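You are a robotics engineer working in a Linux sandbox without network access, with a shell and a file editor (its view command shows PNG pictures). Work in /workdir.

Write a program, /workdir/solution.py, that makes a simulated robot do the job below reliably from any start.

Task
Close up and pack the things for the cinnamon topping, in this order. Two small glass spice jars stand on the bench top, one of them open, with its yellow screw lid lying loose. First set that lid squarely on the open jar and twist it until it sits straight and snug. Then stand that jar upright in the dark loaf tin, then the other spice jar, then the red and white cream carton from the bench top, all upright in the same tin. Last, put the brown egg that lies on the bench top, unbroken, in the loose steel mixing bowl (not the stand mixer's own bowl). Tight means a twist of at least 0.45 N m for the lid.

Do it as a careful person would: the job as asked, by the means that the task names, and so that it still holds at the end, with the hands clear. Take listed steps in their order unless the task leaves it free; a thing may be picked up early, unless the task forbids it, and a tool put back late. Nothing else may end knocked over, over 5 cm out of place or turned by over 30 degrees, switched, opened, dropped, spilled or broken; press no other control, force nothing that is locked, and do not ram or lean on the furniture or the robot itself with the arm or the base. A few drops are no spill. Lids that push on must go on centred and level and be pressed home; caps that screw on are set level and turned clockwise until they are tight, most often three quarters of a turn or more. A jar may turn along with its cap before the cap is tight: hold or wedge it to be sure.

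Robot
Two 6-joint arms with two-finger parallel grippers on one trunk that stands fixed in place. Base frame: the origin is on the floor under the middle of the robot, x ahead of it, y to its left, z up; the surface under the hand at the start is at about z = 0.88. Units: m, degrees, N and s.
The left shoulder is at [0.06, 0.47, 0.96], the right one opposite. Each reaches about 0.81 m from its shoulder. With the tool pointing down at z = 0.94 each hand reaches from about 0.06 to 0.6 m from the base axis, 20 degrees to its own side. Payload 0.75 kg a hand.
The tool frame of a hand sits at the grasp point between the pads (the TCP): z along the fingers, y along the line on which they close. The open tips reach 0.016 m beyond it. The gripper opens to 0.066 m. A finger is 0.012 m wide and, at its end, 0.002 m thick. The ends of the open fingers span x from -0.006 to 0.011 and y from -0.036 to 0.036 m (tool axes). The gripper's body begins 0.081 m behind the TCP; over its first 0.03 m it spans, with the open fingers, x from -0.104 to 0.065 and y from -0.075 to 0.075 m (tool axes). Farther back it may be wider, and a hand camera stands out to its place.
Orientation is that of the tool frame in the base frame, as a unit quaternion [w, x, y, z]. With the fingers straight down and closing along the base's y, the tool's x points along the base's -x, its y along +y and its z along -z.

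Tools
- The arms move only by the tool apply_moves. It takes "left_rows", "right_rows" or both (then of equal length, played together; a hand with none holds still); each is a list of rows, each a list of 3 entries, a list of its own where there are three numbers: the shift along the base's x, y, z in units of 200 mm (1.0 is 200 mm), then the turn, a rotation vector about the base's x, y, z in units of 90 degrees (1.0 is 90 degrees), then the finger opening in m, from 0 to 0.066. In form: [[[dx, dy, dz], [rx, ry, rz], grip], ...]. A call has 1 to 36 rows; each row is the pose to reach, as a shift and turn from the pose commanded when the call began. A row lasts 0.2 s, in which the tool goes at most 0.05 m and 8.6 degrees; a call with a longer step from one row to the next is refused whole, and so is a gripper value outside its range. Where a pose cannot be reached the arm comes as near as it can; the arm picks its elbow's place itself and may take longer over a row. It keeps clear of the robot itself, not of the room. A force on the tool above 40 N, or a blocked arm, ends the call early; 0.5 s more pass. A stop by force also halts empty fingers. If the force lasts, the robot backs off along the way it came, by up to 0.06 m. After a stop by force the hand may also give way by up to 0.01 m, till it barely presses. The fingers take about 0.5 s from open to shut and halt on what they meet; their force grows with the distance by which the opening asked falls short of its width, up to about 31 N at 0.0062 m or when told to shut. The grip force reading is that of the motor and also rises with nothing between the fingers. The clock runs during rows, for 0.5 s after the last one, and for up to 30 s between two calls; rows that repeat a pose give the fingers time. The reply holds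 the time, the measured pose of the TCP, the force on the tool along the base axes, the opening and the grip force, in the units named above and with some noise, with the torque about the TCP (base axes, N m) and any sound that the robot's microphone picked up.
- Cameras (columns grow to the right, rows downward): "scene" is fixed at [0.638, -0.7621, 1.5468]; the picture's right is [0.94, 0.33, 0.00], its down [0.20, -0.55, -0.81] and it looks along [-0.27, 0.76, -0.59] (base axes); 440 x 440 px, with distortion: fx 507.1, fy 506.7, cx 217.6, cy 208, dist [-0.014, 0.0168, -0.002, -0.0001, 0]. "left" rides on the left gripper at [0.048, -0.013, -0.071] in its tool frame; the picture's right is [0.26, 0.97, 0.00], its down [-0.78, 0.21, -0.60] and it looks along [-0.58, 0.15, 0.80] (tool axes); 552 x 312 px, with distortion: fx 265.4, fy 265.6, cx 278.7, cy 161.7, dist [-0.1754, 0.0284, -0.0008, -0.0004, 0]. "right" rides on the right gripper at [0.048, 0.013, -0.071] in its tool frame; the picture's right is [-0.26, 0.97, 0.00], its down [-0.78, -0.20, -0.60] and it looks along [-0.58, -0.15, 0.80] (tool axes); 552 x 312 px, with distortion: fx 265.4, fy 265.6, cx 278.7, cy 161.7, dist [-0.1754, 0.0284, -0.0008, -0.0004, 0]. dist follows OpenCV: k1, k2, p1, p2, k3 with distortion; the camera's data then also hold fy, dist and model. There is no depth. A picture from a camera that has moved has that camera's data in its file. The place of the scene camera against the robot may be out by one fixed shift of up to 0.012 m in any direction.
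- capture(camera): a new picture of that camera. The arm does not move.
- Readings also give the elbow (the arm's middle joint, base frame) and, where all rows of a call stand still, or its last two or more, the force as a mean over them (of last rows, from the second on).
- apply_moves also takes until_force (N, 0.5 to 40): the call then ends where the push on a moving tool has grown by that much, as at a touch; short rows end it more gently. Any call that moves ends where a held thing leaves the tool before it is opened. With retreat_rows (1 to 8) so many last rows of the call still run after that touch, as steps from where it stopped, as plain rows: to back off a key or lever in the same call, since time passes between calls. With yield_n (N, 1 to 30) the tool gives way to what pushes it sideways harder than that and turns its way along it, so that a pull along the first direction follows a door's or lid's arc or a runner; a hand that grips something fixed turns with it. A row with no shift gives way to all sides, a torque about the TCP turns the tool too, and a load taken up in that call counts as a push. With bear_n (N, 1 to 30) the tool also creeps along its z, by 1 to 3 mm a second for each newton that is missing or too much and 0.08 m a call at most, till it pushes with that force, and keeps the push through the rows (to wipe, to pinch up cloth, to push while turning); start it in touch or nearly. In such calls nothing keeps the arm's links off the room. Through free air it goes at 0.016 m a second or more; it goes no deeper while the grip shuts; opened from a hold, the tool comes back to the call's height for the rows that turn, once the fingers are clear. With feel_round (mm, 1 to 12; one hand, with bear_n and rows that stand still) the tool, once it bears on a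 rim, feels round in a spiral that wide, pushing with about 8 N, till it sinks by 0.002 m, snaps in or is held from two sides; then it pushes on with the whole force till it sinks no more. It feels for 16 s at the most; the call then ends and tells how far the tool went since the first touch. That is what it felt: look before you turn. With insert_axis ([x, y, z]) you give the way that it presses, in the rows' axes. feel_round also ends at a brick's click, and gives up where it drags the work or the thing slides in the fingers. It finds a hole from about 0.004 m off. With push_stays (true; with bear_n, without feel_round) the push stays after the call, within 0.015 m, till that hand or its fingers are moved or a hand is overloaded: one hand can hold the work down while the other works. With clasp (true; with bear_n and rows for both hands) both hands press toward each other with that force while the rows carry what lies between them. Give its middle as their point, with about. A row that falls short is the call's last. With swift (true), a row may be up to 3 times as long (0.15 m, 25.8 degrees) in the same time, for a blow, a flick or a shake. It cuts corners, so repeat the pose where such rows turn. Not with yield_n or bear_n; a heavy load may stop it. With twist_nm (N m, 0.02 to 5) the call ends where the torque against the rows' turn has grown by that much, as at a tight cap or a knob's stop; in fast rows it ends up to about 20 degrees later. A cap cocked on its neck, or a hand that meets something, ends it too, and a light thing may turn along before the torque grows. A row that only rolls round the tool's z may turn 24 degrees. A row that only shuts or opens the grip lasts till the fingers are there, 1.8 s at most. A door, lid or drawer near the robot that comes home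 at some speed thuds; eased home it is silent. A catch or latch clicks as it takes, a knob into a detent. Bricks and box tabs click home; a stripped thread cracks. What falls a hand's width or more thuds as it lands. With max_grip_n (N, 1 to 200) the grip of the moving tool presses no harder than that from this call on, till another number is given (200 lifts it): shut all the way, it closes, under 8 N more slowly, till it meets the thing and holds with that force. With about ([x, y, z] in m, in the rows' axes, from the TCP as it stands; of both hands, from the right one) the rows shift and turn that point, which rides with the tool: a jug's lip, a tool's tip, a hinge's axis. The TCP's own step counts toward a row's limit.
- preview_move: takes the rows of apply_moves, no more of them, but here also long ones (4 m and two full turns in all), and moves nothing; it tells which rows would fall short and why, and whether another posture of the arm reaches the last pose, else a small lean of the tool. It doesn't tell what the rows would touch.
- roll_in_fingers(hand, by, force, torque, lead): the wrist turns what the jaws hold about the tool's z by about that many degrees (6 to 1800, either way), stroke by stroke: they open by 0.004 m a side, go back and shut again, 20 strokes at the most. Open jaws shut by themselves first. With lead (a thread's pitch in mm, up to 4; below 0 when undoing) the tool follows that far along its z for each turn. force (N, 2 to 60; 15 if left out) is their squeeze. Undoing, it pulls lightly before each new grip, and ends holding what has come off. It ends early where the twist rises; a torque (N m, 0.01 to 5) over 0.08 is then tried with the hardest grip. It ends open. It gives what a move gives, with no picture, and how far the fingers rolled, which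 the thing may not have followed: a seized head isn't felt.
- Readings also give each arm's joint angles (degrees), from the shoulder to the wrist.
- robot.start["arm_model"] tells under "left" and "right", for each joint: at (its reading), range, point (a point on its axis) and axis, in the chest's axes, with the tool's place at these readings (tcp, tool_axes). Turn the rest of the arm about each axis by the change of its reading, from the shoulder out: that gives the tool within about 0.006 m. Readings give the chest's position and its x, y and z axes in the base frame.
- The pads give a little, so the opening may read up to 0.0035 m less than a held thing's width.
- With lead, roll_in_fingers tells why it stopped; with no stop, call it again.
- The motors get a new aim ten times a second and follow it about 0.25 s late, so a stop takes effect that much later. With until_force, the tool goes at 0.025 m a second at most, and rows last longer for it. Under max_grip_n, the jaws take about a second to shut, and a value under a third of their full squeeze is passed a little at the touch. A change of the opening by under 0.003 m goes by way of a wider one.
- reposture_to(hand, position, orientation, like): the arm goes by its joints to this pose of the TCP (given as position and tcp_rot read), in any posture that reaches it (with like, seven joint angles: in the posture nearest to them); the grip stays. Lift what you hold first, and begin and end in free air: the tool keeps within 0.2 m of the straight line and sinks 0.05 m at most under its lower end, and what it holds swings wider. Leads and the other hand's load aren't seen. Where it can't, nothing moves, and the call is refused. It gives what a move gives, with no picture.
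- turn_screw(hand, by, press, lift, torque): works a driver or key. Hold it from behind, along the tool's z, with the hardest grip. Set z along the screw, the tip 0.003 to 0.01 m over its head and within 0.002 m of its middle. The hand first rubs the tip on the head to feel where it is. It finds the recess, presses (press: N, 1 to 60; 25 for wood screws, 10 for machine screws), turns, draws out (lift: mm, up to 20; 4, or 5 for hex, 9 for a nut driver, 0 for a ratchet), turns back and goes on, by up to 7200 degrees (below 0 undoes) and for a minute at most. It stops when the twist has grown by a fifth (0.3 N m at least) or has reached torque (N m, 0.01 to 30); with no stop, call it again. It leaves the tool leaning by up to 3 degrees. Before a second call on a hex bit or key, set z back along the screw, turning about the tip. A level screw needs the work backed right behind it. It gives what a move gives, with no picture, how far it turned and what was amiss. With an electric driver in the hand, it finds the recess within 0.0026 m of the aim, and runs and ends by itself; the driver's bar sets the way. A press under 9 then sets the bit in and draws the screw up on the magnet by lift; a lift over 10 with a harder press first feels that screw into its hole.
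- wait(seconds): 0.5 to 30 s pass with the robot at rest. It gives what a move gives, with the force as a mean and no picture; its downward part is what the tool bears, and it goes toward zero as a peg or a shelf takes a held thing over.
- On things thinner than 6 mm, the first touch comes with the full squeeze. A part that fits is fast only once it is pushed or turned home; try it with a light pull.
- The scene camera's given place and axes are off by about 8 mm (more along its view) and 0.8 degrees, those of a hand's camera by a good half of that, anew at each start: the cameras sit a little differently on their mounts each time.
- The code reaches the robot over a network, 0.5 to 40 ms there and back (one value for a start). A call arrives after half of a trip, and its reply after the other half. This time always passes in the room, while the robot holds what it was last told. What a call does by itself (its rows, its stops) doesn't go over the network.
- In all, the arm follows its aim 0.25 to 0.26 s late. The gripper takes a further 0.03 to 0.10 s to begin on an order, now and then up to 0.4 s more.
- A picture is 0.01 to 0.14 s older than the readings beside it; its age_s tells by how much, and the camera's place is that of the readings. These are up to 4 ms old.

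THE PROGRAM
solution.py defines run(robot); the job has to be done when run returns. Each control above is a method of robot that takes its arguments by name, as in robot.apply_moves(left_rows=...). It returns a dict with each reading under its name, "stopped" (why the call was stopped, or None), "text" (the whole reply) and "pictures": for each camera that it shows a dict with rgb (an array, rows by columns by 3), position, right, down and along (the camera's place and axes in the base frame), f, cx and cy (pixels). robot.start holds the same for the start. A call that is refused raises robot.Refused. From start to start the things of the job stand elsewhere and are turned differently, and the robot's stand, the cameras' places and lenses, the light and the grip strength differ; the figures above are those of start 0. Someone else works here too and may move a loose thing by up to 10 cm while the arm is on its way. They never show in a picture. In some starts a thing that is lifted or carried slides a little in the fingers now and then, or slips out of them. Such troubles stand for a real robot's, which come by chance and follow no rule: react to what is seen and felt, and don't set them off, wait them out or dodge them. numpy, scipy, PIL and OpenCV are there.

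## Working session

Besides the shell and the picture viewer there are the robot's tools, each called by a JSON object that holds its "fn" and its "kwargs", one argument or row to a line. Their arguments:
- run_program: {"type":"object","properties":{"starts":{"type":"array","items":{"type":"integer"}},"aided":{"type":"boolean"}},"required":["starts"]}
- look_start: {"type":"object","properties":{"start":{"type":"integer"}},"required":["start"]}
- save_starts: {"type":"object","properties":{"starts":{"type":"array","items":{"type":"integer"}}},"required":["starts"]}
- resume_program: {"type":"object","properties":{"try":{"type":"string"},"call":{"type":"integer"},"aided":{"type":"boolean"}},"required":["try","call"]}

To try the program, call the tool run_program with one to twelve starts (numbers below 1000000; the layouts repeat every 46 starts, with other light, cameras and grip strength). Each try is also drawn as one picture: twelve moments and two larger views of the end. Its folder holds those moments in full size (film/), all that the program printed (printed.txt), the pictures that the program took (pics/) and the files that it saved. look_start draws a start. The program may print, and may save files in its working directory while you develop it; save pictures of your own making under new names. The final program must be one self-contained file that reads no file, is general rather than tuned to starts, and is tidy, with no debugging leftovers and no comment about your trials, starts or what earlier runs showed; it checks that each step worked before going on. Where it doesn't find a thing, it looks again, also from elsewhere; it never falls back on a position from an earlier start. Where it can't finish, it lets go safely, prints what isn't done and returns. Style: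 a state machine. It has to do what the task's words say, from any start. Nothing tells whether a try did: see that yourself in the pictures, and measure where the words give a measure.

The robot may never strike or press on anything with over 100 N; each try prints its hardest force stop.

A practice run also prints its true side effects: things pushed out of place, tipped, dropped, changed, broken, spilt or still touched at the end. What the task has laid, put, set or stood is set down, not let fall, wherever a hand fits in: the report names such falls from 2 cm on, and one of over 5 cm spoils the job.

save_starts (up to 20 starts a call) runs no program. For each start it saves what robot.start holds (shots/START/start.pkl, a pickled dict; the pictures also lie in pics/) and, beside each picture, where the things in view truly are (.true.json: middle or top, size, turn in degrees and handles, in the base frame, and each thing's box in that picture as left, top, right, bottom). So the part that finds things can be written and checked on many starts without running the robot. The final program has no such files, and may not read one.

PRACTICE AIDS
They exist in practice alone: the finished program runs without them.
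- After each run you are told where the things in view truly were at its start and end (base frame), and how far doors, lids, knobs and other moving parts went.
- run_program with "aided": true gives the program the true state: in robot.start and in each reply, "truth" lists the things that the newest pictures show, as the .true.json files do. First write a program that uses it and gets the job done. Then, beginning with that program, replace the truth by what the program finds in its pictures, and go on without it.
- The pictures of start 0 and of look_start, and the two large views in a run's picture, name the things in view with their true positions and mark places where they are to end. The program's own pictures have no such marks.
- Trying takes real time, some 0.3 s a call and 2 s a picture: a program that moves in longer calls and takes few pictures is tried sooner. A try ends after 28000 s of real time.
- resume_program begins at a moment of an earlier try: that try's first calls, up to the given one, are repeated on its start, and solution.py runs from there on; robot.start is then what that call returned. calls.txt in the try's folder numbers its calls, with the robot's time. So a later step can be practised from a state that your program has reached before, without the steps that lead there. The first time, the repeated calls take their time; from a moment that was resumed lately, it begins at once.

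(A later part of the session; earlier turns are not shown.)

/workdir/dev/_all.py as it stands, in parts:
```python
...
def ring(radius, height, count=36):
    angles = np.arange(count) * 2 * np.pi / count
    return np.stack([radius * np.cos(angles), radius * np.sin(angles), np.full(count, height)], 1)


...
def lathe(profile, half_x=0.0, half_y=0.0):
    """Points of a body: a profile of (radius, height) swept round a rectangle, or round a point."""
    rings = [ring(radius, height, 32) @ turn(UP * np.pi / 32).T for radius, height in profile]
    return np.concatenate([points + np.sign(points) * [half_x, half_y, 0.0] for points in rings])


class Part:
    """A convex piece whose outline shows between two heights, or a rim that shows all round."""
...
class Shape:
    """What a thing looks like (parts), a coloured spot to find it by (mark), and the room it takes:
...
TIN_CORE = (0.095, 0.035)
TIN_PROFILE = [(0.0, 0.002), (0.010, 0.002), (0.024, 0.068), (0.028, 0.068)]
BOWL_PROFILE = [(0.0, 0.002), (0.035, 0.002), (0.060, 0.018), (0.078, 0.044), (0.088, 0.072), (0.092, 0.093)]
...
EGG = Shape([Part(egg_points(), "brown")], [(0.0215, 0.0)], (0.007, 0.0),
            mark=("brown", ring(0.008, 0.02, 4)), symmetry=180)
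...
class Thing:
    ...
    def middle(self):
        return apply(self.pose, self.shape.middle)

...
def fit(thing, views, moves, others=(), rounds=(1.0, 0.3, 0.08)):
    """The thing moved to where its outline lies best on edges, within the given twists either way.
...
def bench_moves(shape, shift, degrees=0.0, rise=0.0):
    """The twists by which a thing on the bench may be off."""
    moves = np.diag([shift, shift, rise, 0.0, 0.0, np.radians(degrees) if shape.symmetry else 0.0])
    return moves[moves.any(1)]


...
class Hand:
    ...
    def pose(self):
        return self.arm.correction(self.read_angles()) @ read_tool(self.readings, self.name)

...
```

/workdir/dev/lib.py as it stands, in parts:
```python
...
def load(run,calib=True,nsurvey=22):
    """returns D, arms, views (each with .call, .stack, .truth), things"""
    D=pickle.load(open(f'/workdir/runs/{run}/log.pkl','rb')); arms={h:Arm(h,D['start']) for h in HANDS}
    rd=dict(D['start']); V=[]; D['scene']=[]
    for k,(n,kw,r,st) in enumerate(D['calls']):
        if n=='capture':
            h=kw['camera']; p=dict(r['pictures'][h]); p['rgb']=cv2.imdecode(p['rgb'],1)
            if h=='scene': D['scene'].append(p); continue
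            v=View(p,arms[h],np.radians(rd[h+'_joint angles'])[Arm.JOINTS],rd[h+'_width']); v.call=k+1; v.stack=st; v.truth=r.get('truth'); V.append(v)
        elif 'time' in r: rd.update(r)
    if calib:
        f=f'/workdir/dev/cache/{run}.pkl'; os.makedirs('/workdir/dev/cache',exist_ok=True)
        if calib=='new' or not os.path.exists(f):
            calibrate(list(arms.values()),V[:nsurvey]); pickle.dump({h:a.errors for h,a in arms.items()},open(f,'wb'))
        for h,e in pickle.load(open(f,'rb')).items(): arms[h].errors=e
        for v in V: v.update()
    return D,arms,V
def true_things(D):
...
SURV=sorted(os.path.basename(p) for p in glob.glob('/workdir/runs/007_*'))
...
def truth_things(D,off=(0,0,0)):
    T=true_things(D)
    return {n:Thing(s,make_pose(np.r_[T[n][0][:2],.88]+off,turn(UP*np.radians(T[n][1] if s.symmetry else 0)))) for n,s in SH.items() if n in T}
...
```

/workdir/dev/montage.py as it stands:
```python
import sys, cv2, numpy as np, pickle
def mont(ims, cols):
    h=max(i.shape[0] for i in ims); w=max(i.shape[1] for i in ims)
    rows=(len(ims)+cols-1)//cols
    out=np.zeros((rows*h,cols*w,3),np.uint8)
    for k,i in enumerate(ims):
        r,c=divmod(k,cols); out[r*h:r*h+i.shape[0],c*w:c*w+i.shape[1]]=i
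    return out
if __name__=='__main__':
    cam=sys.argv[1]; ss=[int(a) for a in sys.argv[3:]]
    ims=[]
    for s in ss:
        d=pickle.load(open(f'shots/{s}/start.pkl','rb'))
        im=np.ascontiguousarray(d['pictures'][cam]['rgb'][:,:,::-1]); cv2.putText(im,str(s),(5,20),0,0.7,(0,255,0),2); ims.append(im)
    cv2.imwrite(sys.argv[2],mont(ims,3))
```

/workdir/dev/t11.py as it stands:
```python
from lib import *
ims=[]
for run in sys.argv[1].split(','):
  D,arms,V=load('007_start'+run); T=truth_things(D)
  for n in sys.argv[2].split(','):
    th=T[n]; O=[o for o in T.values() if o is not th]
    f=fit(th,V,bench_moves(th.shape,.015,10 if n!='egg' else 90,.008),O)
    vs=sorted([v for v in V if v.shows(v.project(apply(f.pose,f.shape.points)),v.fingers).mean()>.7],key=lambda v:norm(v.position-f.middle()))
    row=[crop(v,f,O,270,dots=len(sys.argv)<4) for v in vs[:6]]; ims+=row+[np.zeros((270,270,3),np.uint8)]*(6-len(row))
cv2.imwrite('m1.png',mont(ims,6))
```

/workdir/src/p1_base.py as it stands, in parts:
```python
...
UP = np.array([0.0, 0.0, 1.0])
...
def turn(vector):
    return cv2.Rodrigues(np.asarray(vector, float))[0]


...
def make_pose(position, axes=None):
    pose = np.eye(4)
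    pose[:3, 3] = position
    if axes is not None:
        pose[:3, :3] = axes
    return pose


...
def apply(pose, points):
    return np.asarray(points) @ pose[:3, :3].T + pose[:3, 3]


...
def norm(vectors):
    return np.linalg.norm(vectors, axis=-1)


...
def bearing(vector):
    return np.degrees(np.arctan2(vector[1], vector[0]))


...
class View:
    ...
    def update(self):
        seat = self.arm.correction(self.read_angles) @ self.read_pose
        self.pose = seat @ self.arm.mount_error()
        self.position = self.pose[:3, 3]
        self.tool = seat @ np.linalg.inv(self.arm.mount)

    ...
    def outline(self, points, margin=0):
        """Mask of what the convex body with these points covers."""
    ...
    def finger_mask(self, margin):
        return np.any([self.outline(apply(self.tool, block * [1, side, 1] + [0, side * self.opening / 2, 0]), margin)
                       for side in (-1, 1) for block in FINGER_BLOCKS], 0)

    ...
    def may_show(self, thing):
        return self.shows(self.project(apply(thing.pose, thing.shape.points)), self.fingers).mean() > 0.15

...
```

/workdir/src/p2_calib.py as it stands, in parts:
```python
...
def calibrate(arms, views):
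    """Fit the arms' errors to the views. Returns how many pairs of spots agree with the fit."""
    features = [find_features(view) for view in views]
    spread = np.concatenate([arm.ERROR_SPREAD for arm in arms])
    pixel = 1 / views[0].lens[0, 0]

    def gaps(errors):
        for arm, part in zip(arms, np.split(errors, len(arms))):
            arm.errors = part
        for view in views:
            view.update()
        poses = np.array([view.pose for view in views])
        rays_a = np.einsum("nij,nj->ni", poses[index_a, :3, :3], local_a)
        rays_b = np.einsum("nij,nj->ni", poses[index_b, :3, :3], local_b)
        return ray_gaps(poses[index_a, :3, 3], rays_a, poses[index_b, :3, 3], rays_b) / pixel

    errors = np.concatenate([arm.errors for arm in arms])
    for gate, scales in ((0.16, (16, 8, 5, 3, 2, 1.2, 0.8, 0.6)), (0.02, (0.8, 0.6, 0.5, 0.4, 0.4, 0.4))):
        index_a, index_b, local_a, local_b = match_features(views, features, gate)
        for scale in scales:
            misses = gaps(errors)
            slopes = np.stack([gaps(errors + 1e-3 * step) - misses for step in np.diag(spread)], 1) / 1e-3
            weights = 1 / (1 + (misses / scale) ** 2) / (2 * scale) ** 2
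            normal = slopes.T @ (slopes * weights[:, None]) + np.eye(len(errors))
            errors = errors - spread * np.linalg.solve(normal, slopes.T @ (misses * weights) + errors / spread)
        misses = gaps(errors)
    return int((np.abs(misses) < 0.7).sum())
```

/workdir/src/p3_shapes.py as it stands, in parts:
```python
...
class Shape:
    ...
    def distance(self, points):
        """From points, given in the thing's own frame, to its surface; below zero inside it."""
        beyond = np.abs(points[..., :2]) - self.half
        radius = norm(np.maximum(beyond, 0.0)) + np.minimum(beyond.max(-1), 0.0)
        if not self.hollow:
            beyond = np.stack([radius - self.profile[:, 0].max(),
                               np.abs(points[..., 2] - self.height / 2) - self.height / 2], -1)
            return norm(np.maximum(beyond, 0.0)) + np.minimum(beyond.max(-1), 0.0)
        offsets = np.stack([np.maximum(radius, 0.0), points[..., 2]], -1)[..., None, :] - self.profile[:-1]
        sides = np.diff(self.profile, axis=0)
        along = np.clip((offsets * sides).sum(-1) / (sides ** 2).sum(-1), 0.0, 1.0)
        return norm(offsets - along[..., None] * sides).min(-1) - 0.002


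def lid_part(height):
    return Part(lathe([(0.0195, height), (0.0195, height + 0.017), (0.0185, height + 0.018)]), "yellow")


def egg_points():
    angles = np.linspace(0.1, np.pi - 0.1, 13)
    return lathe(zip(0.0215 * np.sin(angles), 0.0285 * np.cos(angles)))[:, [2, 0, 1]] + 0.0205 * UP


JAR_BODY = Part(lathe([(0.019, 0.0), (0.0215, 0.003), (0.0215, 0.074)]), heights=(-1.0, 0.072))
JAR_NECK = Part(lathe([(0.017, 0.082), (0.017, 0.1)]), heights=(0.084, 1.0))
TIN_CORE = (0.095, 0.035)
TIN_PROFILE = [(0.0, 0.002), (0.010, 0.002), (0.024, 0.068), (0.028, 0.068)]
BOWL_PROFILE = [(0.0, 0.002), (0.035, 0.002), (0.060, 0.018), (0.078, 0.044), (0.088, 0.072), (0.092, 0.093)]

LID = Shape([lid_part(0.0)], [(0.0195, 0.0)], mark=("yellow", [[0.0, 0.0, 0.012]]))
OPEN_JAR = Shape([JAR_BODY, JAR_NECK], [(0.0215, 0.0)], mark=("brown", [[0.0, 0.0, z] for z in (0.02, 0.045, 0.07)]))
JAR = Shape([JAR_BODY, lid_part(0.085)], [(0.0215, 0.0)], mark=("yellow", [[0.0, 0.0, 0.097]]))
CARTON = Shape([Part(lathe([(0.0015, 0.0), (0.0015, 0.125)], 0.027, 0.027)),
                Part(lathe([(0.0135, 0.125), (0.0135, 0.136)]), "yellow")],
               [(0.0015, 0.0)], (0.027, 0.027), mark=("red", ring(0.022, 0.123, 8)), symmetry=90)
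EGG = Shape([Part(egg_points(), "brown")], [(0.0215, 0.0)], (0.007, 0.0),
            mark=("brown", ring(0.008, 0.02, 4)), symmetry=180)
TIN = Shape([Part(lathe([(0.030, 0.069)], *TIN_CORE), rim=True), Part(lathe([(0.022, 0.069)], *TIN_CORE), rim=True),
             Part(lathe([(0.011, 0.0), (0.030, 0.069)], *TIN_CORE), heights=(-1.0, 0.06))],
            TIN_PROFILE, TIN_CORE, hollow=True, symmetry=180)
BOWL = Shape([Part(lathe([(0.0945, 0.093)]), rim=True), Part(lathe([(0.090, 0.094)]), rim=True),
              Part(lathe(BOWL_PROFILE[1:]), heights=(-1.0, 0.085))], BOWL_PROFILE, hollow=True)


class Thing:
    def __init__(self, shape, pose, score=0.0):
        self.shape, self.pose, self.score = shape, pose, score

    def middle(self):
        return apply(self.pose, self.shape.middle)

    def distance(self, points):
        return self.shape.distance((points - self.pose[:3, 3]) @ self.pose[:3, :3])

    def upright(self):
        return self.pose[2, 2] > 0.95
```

View /workdir/dev/m1.png

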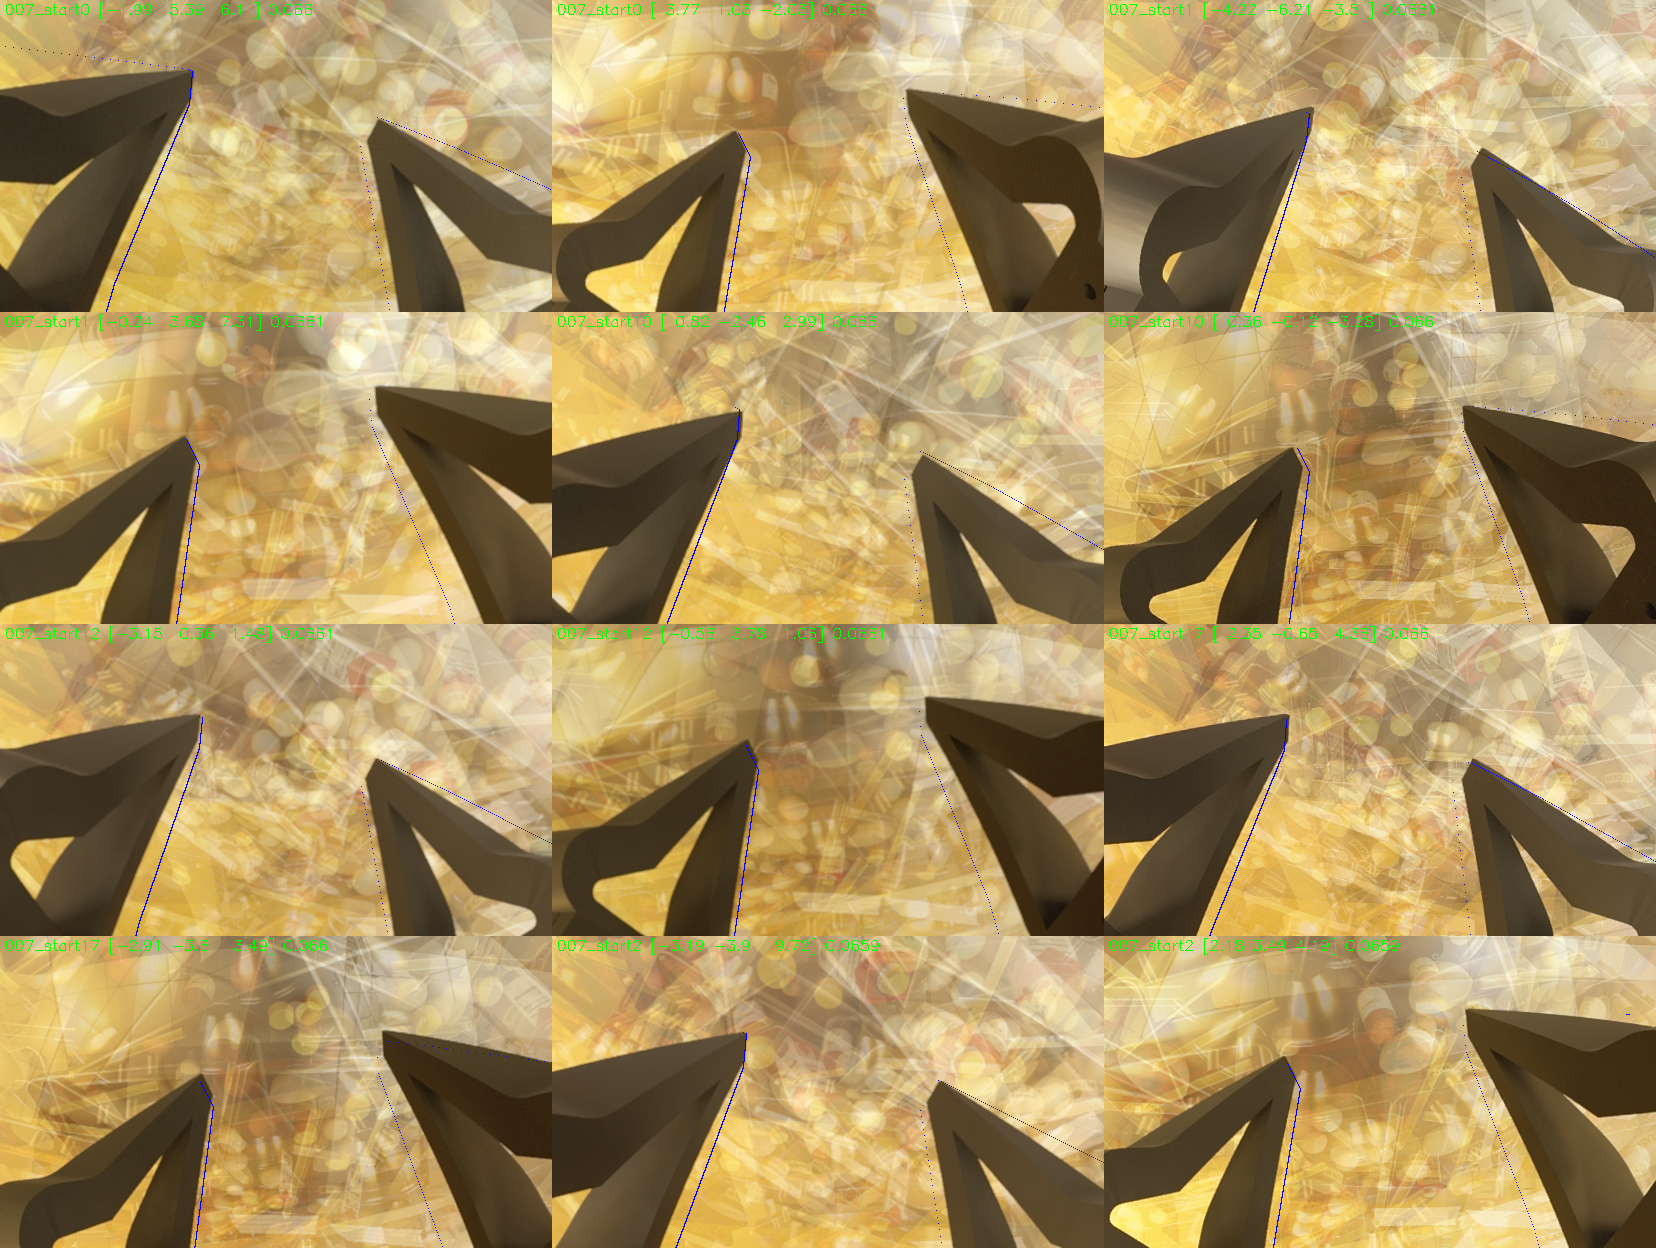

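```bash
cd /workdir/dev; python3 - <<'E'
import re
p='/workdir/src/p2_calib.py'; s=open(p).read()
s=s.replace("""        misses = gaps(errors)
    return int(""","""        misses = gaps(errors)
    for view in views:
        view.fingers = view.finger_mask(4)
    return int(""")
open(p,'w').write(s)
p='/workdir/src/p1_base.py'; s=open(p).read()
s=s.replace("""        return np.any([self.outline(apply(self.tool, block * [1, side, 1] + [0, side * self.opening / 2, 0]), margin)
""","""        gap = self.opening / 2 + 0.0015
        return np.any([self.outline(apply(self.tool, (block + [0, gap, 0]) * [1, side, 1]), margin)
""")
open(p,'w').write(s)
p='lib.py'; s=open(p).read()
s=s.replace("for v in V: v.update()","for v in V: v.update(); v.fingers=v.finger_mask(4)")
open(p,'w').write(s)
E
cat > t13.py <<'E'
from lib import *
R=[]
for run in SURV:
    D,arms,V=load(run); T=truth_things(D)
    F={n:fit(th,V,bench_moves(th.shape,.015,10,.008),[o for o in T.values() if o is not th]) for n,th in T.items()}
    z=np.mean([F[n].pose[2,3] for n in ('lid','jar2','tin')])
    for f in F.values(): f.pose[2,3]=z
    F['egg']=max([fit(Thing(EGG,make_pose(F['egg'].pose[:3,3],turn(UP*a))),V,bench_moves(EGG,.015,25)) for a in np.arange(4)*np.pi/4],key=lambda t:t.score)
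    print(run,z,F['egg'].score,bearing(F['egg'].pose[:3,0]),true_things(D)['egg'][2],F['egg'].pose[:3,3])
    R.append(([v for v in V],F))
def tune(name,make,p,steps,runs=R[:6],it=2):
    def sc(p):
        sh=make(*p); s=0
        for V,F in runs:
            vs=sorted([v for v in V if v.may_show(F[name])],key=lambda v:norm(v.position-F[name].middle()))[:7]
            s+=fit(Thing(sh,F[name].pose),vs,bench_moves(sh,.004,4),[o for n,o in F.items() if n!=name],(.8,.15)).score
        return s/len(runs)
    p=np.array(p,float); b=sc(p); print(name,'start',b)
    for k in range(it):
        for i,st in enumerate(steps):
            for sg in (1,-1):
                ok=False
                while True:
                    q=p.copy(); q[i]+=sg*st/(k+1); s=sc(q)
                    if s>b+1e-3: p,b,ok=q,s,True
                    else: break
                if ok: break
        print(name,(p*1000).round(1),b,flush=True)
if __name__=='__main__':
  tune('carton',lambda h,t,r,a,b:Shape([Part(lathe([(.001,0),(.001,t)],h-.001,h-.001)),Part(lathe([(r,a),(r,b)]),'yellow')],[(.0015,0)],(.027,.027),symmetry=90),[.0285,.122,.0135,.125,.136],[.0006,.0015,.0006,.0015,.0015])
  tune('lid',lambda r,a,b,c:Shape([Part(lathe([(r,a),(r,b-.001),(r-c,b)]),'yellow')],[(r,0)]),[.0195,0,.018,.001],[.0004,.0008,.0008,.001])
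  tune('jar2',lambda r,f,z,rl,a,b:Shape([Part(lathe([(r-f,z),(r,z+f),(r,.074)]),heights=(-1,.072)),Part(lathe([(rl,a),(rl,b-.001),(rl-.001,b)]),'yellow')],[(r,0)]),[.0215,.003,0,.0195,.085,.103],[.0005,.0015,.0015,.0004,.001,.001])
  tune('jar1',lambda r,f,z,rl,b:Shape([Part(lathe([(r-f,z),(r,z+f),(r,.074)]),heights=(-1,.072)),Part(lathe([(rl,.082),(rl,b)]),heights=(.084,1))],[(r,0)]),[.0215,.003,0,.017,.1],[.0005,.0015,.0015,.0006,.001])
E
time python3 t13.py
```

```text
007_start0 0.881204901686171 0.3291043 133.1257505560355 {'name': 'egg', 'centre': [0.285, -0.323, 0.899], 'size': [0.043, 0.043, 0.057], 'yaw': 34.0, 'tilt': 98, 'foot_top_z': [0.868, 0.931]} [ 0.28 -0.32  0.88]
007_start1 0.8832135985586982 0.45105487 129.86752576808513 {'name': 'egg', 'centre': [0.355, -0.222, 0.9], 'size': [0.043, 0.043, 0.057], 'yaw': 8.0, 'tilt': 98, 'foot_top_z': [0.87, 0.93]} [ 0.35 -0.22  0.88]
007_start10 0.8846028375095281 0.44055292 87.52182169378119 {'name': 'egg', 'centre': [0.492, -0.254, 0.9], 'size': [0.043, 0.043, 0.057], 'yaw': -20.0, 'tilt': 94, 'foot_top_z': [0.87, 0.93]} [ 0.5  -0.26  0.88]
007_start12 0.8828270380667359 0.6120178 162.7637243605095 {'name': 'egg', 'centre': [0.586, -0.346, 0.9], 'size': [0.043, 0.043, 0.057], 'yaw': 76.0, 'tilt': 92, 'foot_top_z': [0.872, 0.928]} [ 0.59 -0.34  0.88]
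007_start17 0.8808598153496381 0.5278905 103.00389212683797 {'name': 'egg', 'centre': [0.579, -0.312, 0.899], 'size': [0.043, 0.043, 0.057], 'yaw': 172.0, 'tilt': 98, 'foot_top_z': [0.868, 0.931]} [ 0.57 -0.31  0.88]
007_start2 0.8804044248819994 0.45273244 57.14223712124028 {'name': 'egg', 'centre': [0.421, -0.27, 0.899], 'size': [0.043, 0.043, 0.057], 'yaw': 144.0, 'tilt': 107, 'foot_top_z': [0.862, 0.936]} [ 0.43 -0.26  0.88]
007_start27 0.880037435666099 0.52875745 0.5361921065413612 {'name': 'egg', 'centre': [0.502, -0.39, 0.899], 'size': [0.043, 0.043, 0.057], 'yaw': -57.0, 'tilt': 102, 'foot_top_z': [0.865, 0.934]} [ 0.5  -0.39  0.88]
007_start6 0.8803783693542635 0.31993848 47.66829615803886 {'name': 'egg', 'centre': [0.268, -0.345, 0.899], 'size': [0.043, 0.043, 0.057], 'yaw': -45.0, 'tilt': 98, 'foot_top_z': [0.868, 0.931]} [ 0.26 -0.34  0.88]
carton start 0.5411887
carton [ 26.7 122.   12.9 126.5 136. ] 0.77183455
carton [ 26.7 122.8  12.9 126.5 136. ] 0.77483946
lid start 0.7006219
lid [19.1 -0.8 18.   1. ] 0.72484523
lid [19.1 -0.8 18.   1. ] 0.72484523
jar2 start 0.7171648
jar2 [ 21.5   9.    0.   19.5  85.  103. ] 0.75993603
jar2 [ 21.8   9.    0.   19.3  85.  103. ] 0.7706175
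jar1 start 0.60442305
jar1 [ 21.5   9.    0.   16.4 100. ] 0.6568245
jar1 [22.   9.   0.  16.4 99. ] 0.6677263
real	0m24.465s
user	0m26.499s
sys	0m0.974s
```

```bash
cd /workdir/dev; cat > t14.py <<'E'
from t13 import *
def egg(R_,L,k,tilt,z):
    a=np.linspace(0.1,np.pi-0.1,13); P=lathe(zip(R_*np.sin(a)*(1-k*np.cos(a)),L*np.cos(a)))[:,[2,0,1]]@turn([0,tilt,0]).T+z*UP
    return Shape([Part(P,'brown')],[(.0215,0)],(.007,0),symmetry=360)
sh=egg(.0215,.0285,.12,.14,.0205)
for V,F in R:
    c=[fit(Thing(sh,make_pose(F['egg'].pose[:3,3],turn(UP*a))),V,bench_moves(EGG,.01,25)) for a in np.arange(8)*np.pi/4]
    F['egg']=max(c,key=lambda t:t.score); print(np.array([t.score for t in c]),bearing(F['egg'].pose[:3,0]))
tune('egg',egg,[.0215,.0285,.12,.14,.0205],[.0006,.0008,.04,.05,.0008],runs=R)
def bowl(a,b,c,d,e): 
    return Shape([Part(lathe([(a,b)]),rim=True),Part(lathe([(c,d)]),rim=True),Part(lathe([(r*e,z) for r,z in BOWL_PROFILE[1:]]),heights=(-1,.085))],BOWL_PROFILE,hollow=True)
tune('bowl',bowl,[.0945,.093,.09,.094,1],[.001,.001,.001,.001,.03])
def tin(a,b,c,d,e,f):
    core=(.095+f,.035+f)
    return Shape([Part(lathe([(a-f,b)],*core),rim=True),Part(lathe([(c-f,d)],*core),rim=True),Part(lathe([(e-f,0),(a-f,b)],*core),heights=(-1,.06))],TIN_PROFILE,TIN_CORE,hollow=True,symmetry=180)
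tune('tin',tin,[.03,.069,.022,.069,.014,.005],[.001,.001,.001,.001,.002,.003])
E
time python3 t14.py | tail -n +9
```

```text
[0.2  0.18 0.26 0.31 0.26 0.21 0.38 0.38] -50.62734329136236
[0.28 0.25 0.51 0.52 0.44 0.33 0.39 0.41] 127.72546076077971
[0.34 0.49 0.48 0.36 0.31 0.41 0.45 0.36] 65.5893829465456
[0.65 0.44 0.44 0.52 0.58 0.42 0.45 0.64] -15.496823595792478
[0.38 0.53 0.54 0.53 0.38 0.42 0.52 0.5 ] 98.32736382899611
[0.37 0.43 0.37 0.34 0.33 0.51 0.51 0.29] -119.08908378819574
[0.5  0.42 0.39 0.51 0.58 0.59 0.36 0.49] -168.4194167446139
[0.26 0.3  0.27 0.25 0.29 0.38 0.33 0.24] -131.5893521769127
egg start 0.58720624
egg [ 20.9  28.5 160.  140.   19.7] 0.6163177
egg [ 20.9  28.5 160.  140.   19.3] 0.6177605
bowl start 0.5779341
bowl [  95.5   94.    90.    90.  1000. ] 0.63748306
bowl [  96.    94.    88.5   90.5 1000. ] 0.6898816
tin start 0.60528964
tin [30. 67. 23. 69. 12. 11.] 0.69225854
tin [30.5 67.  22.5 69.  11.  11. ] 0.7286494
real	0m34.267s
user	0m36.452s
sys	0m0.958s
```

```bash
cd /workdir/dev; python3 - <<'E'
p='/workdir/src/p3_shapes.py'; s=open(p).read()
a=s.index('def lid_part'); b=s.index('class Thing')
s=s[:a]+'''def lid_part(height):
    return Part(lathe([(0.0192, height), (0.0192, height + 0.017), (0.0182, height + 0.018)]), "yellow")


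def egg_points():
    """The egg lies along x with its pointed end a little down."""
    angles = np.linspace(0.1, np.pi - 0.1, 13)
    standing = lathe(zip(0.021 * np.sin(angles) * (1 - 0.15 * np.cos(angles)), 0.0285 * np.cos(angles)))
    return standing[:, [2, 0, 1]] @ turn([0.0, 0.14, 0.0]).T + 0.0195 * UP


JAR_BODY = Part(lathe([(0.014, 0.0), (0.0217, 0.008), (0.0217, 0.074)]), heights=(-1.0, 0.072))
JAR_NECK = Part(lathe([(0.0165, 0.082), (0.0165, 0.0995)]), heights=(0.084, 1.0))
TIN_CORE = (0.106, 0.046)
TIN_PROFILE = [(-0.046, 0.002), (-0.001, 0.002), (0.013, 0.068), (0.018, 0.068)]
BOWL_PROFILE = [(0.0, 0.002), (0.035, 0.002), (0.060, 0.018), (0.078, 0.044), (0.088, 0.072), (0.092, 0.093)]

LID = Shape([lid_part(0.0)], [(0.0195, 0.0)], mark=("yellow", [[0.0, 0.0, 0.012]]))
OPEN_JAR = Shape([JAR_BODY, JAR_NECK], [(0.0215, 0.0)], mark=("brown", [[0.0, 0.0, z] for z in (0.06, 0.07)]))
JAR = Shape([JAR_BODY, lid_part(0.085)], [(0.0215, 0.0)], mark=("yellow", [[0.0, 0.0, 0.097]]))
CARTON = Shape([Part(lathe([(0.001, 0.0), (0.001, 0.1225)], 0.0257, 0.0257)),
                Part(lathe([(0.013, 0.1265), (0.013, 0.136)]), "yellow")],
               [(0.0015, 0.0)], (0.027, 0.027), mark=("red", ring(0.022, 0.1225, 8)), symmetry=90)
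EGG = Shape([Part(egg_points(), "brown")], [(0.0215, 0.0)], (0.007, 0.0),
            mark=("brown", ring(0.008, 0.02, 4)), symmetry=360)
TIN = Shape([Part(lathe([(0.0195, 0.067)], *TIN_CORE), rim=True), Part(lathe([(0.0115, 0.069)], *TIN_CORE), rim=True),
             Part(lathe([(0.001, 0.0), (0.0195, 0.067)], *TIN_CORE), heights=(-1.0, 0.06))],
            TIN_PROFILE, TIN_CORE, hollow=True, symmetry=180)
BOWL = Shape([Part(lathe([(0.096, 0.094)]), rim=True), Part(lathe([(0.0885, 0.0905)]), rim=True),
              Part(lathe(BOWL_PROFILE[1:]), heights=(-1.0, 0.085))], BOWL_PROFILE, hollow=True)


'''+s[b:]
s=s.replace("np.stack([np.maximum(radius, 0.0), points[..., 2]], -1)","np.stack([radius, points[..., 2]], -1)")
open(p,'w').write(s)
s=open('t11.py').read()
s=s.replace("    vs=sorted","    if n=='egg': f=max([fit(Thing(EGG,make_pose(f.pose[:3,3],turn(UP*a))),V,bench_moves(EGG,.01,25,.003)) for a in np.arange(8)*np.pi/4],key=lambda t:t.score); print(f.score,[[t['centre']+[t['yaw'],t['tilt']] for t in v.truth or [] if t['name']=='egg'] for v in V[::3]])\n    vs=sorted")
open('t11.py','w').write(s)
E
python3 t11.py 0,1,2,6,10,17 egg
```

```text
0.39439797 [[[0.285, -0.323, 0.899, 34.0, 98]], [[0.285, -0.323, 0.899, 34.0, 98]], [[0.285, -0.323, 0.899, 34.0, 98]], [[0.285, -0.323, 0.899, 34.0, 98]], [[0.285, -0.323, 0.899, 34.0, 98]], [[0.285, -0.323, 0.899, 34.0, 98]], [[0.285, -0.323, 0.899, 34.0, 98]], [[0.285, -0.323, 0.899, 34.0, 98]]]
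0.533178 [[[0.355, -0.222, 0.9, 8.0, 98]], [[0.355, -0.222, 0.9, 8.0, 98]], [[0.355, -0.222, 0.9, 8.0, 98]], [[0.355, -0.222, 0.9, 8.0, 98]], [[0.355, -0.222, 0.9, 8.0, 98]], [[0.355, -0.222, 0.9, 8.0, 98]], [[0.355, -0.222, 0.9, 8.0, 98]], [[0.355, -0.222, 0.9, 8.0, 98]]]
0.5529051 [[[0.421, -0.27, 0.899, 144.0, 107]], [[0.421, -0.27, 0.899, 144.0, 107]], [[0.421, -0.27, 0.899, 144.0, 107]], [[0.421, -0.27, 0.899, 144.0, 107]], [[0.421, -0.27, 0.899, 144.0, 107]], [[0.421, -0.27, 0.899, 144.0, 107]], [[0.421, -0.27, 0.899, 144.0, 107]], [[0.421, -0.27, 0.899, 144.0, 107]]]
0.38101625 [[[0.268, -0.345, 0.899, -45.0, 98]], [[0.268, -0.345, 0.899, -45.0, 98]], [[0.268, -0.345, 0.899, -45.0, 98]], [[0.268, -0.345, 0.899, -45.0, 98]], [[0.268, -0.345, 0.899, -45.0, 98]], [[0.268, -0.345, 0.899, -45.0, 98]], [[0.268, -0.345, 0.899, -45.0, 98]], [[0.268, -0.345, 0.899, -45.0, 98]]]
0.5412109 [[[0.492, -0.254, 0.9, -20.0, 94]], [[0.492, -0.254, 0.9, -20.0, 94]], [[0.492, -0.254, 0.9, -20.0, 94]], [[0.492, -0.254, 0.9, -20.0, 94]], [[0.492, -0.254, 0.9, -20.0, 94]], [[0.492, -0.254, 0.9, -20.0, 94]], [[0.492, -0.254, 0.9, -20.0, 94]], [[0.492, -0.254, 0.9, -20.0, 94]]]
0.62742954 [[[0.579, -0.312, 0.899, 172.0, 98]], [[0.579, -0.312, 0.899, 172.0, 98]], [[0.579, -0.312, 0.899, 172.0, 98]], [[0.579, -0.312, 0.899, 172.0, 98]], [[0.579, -0.312, 0.899, 172.0, 98]], [[0.579, -0.312, 0.899, 172.0, 98]], [[0.579, -0.312, 0.899, 172.0, 98]], [[0.579, -0.312, 0.899, 172.0, 98]]]
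```

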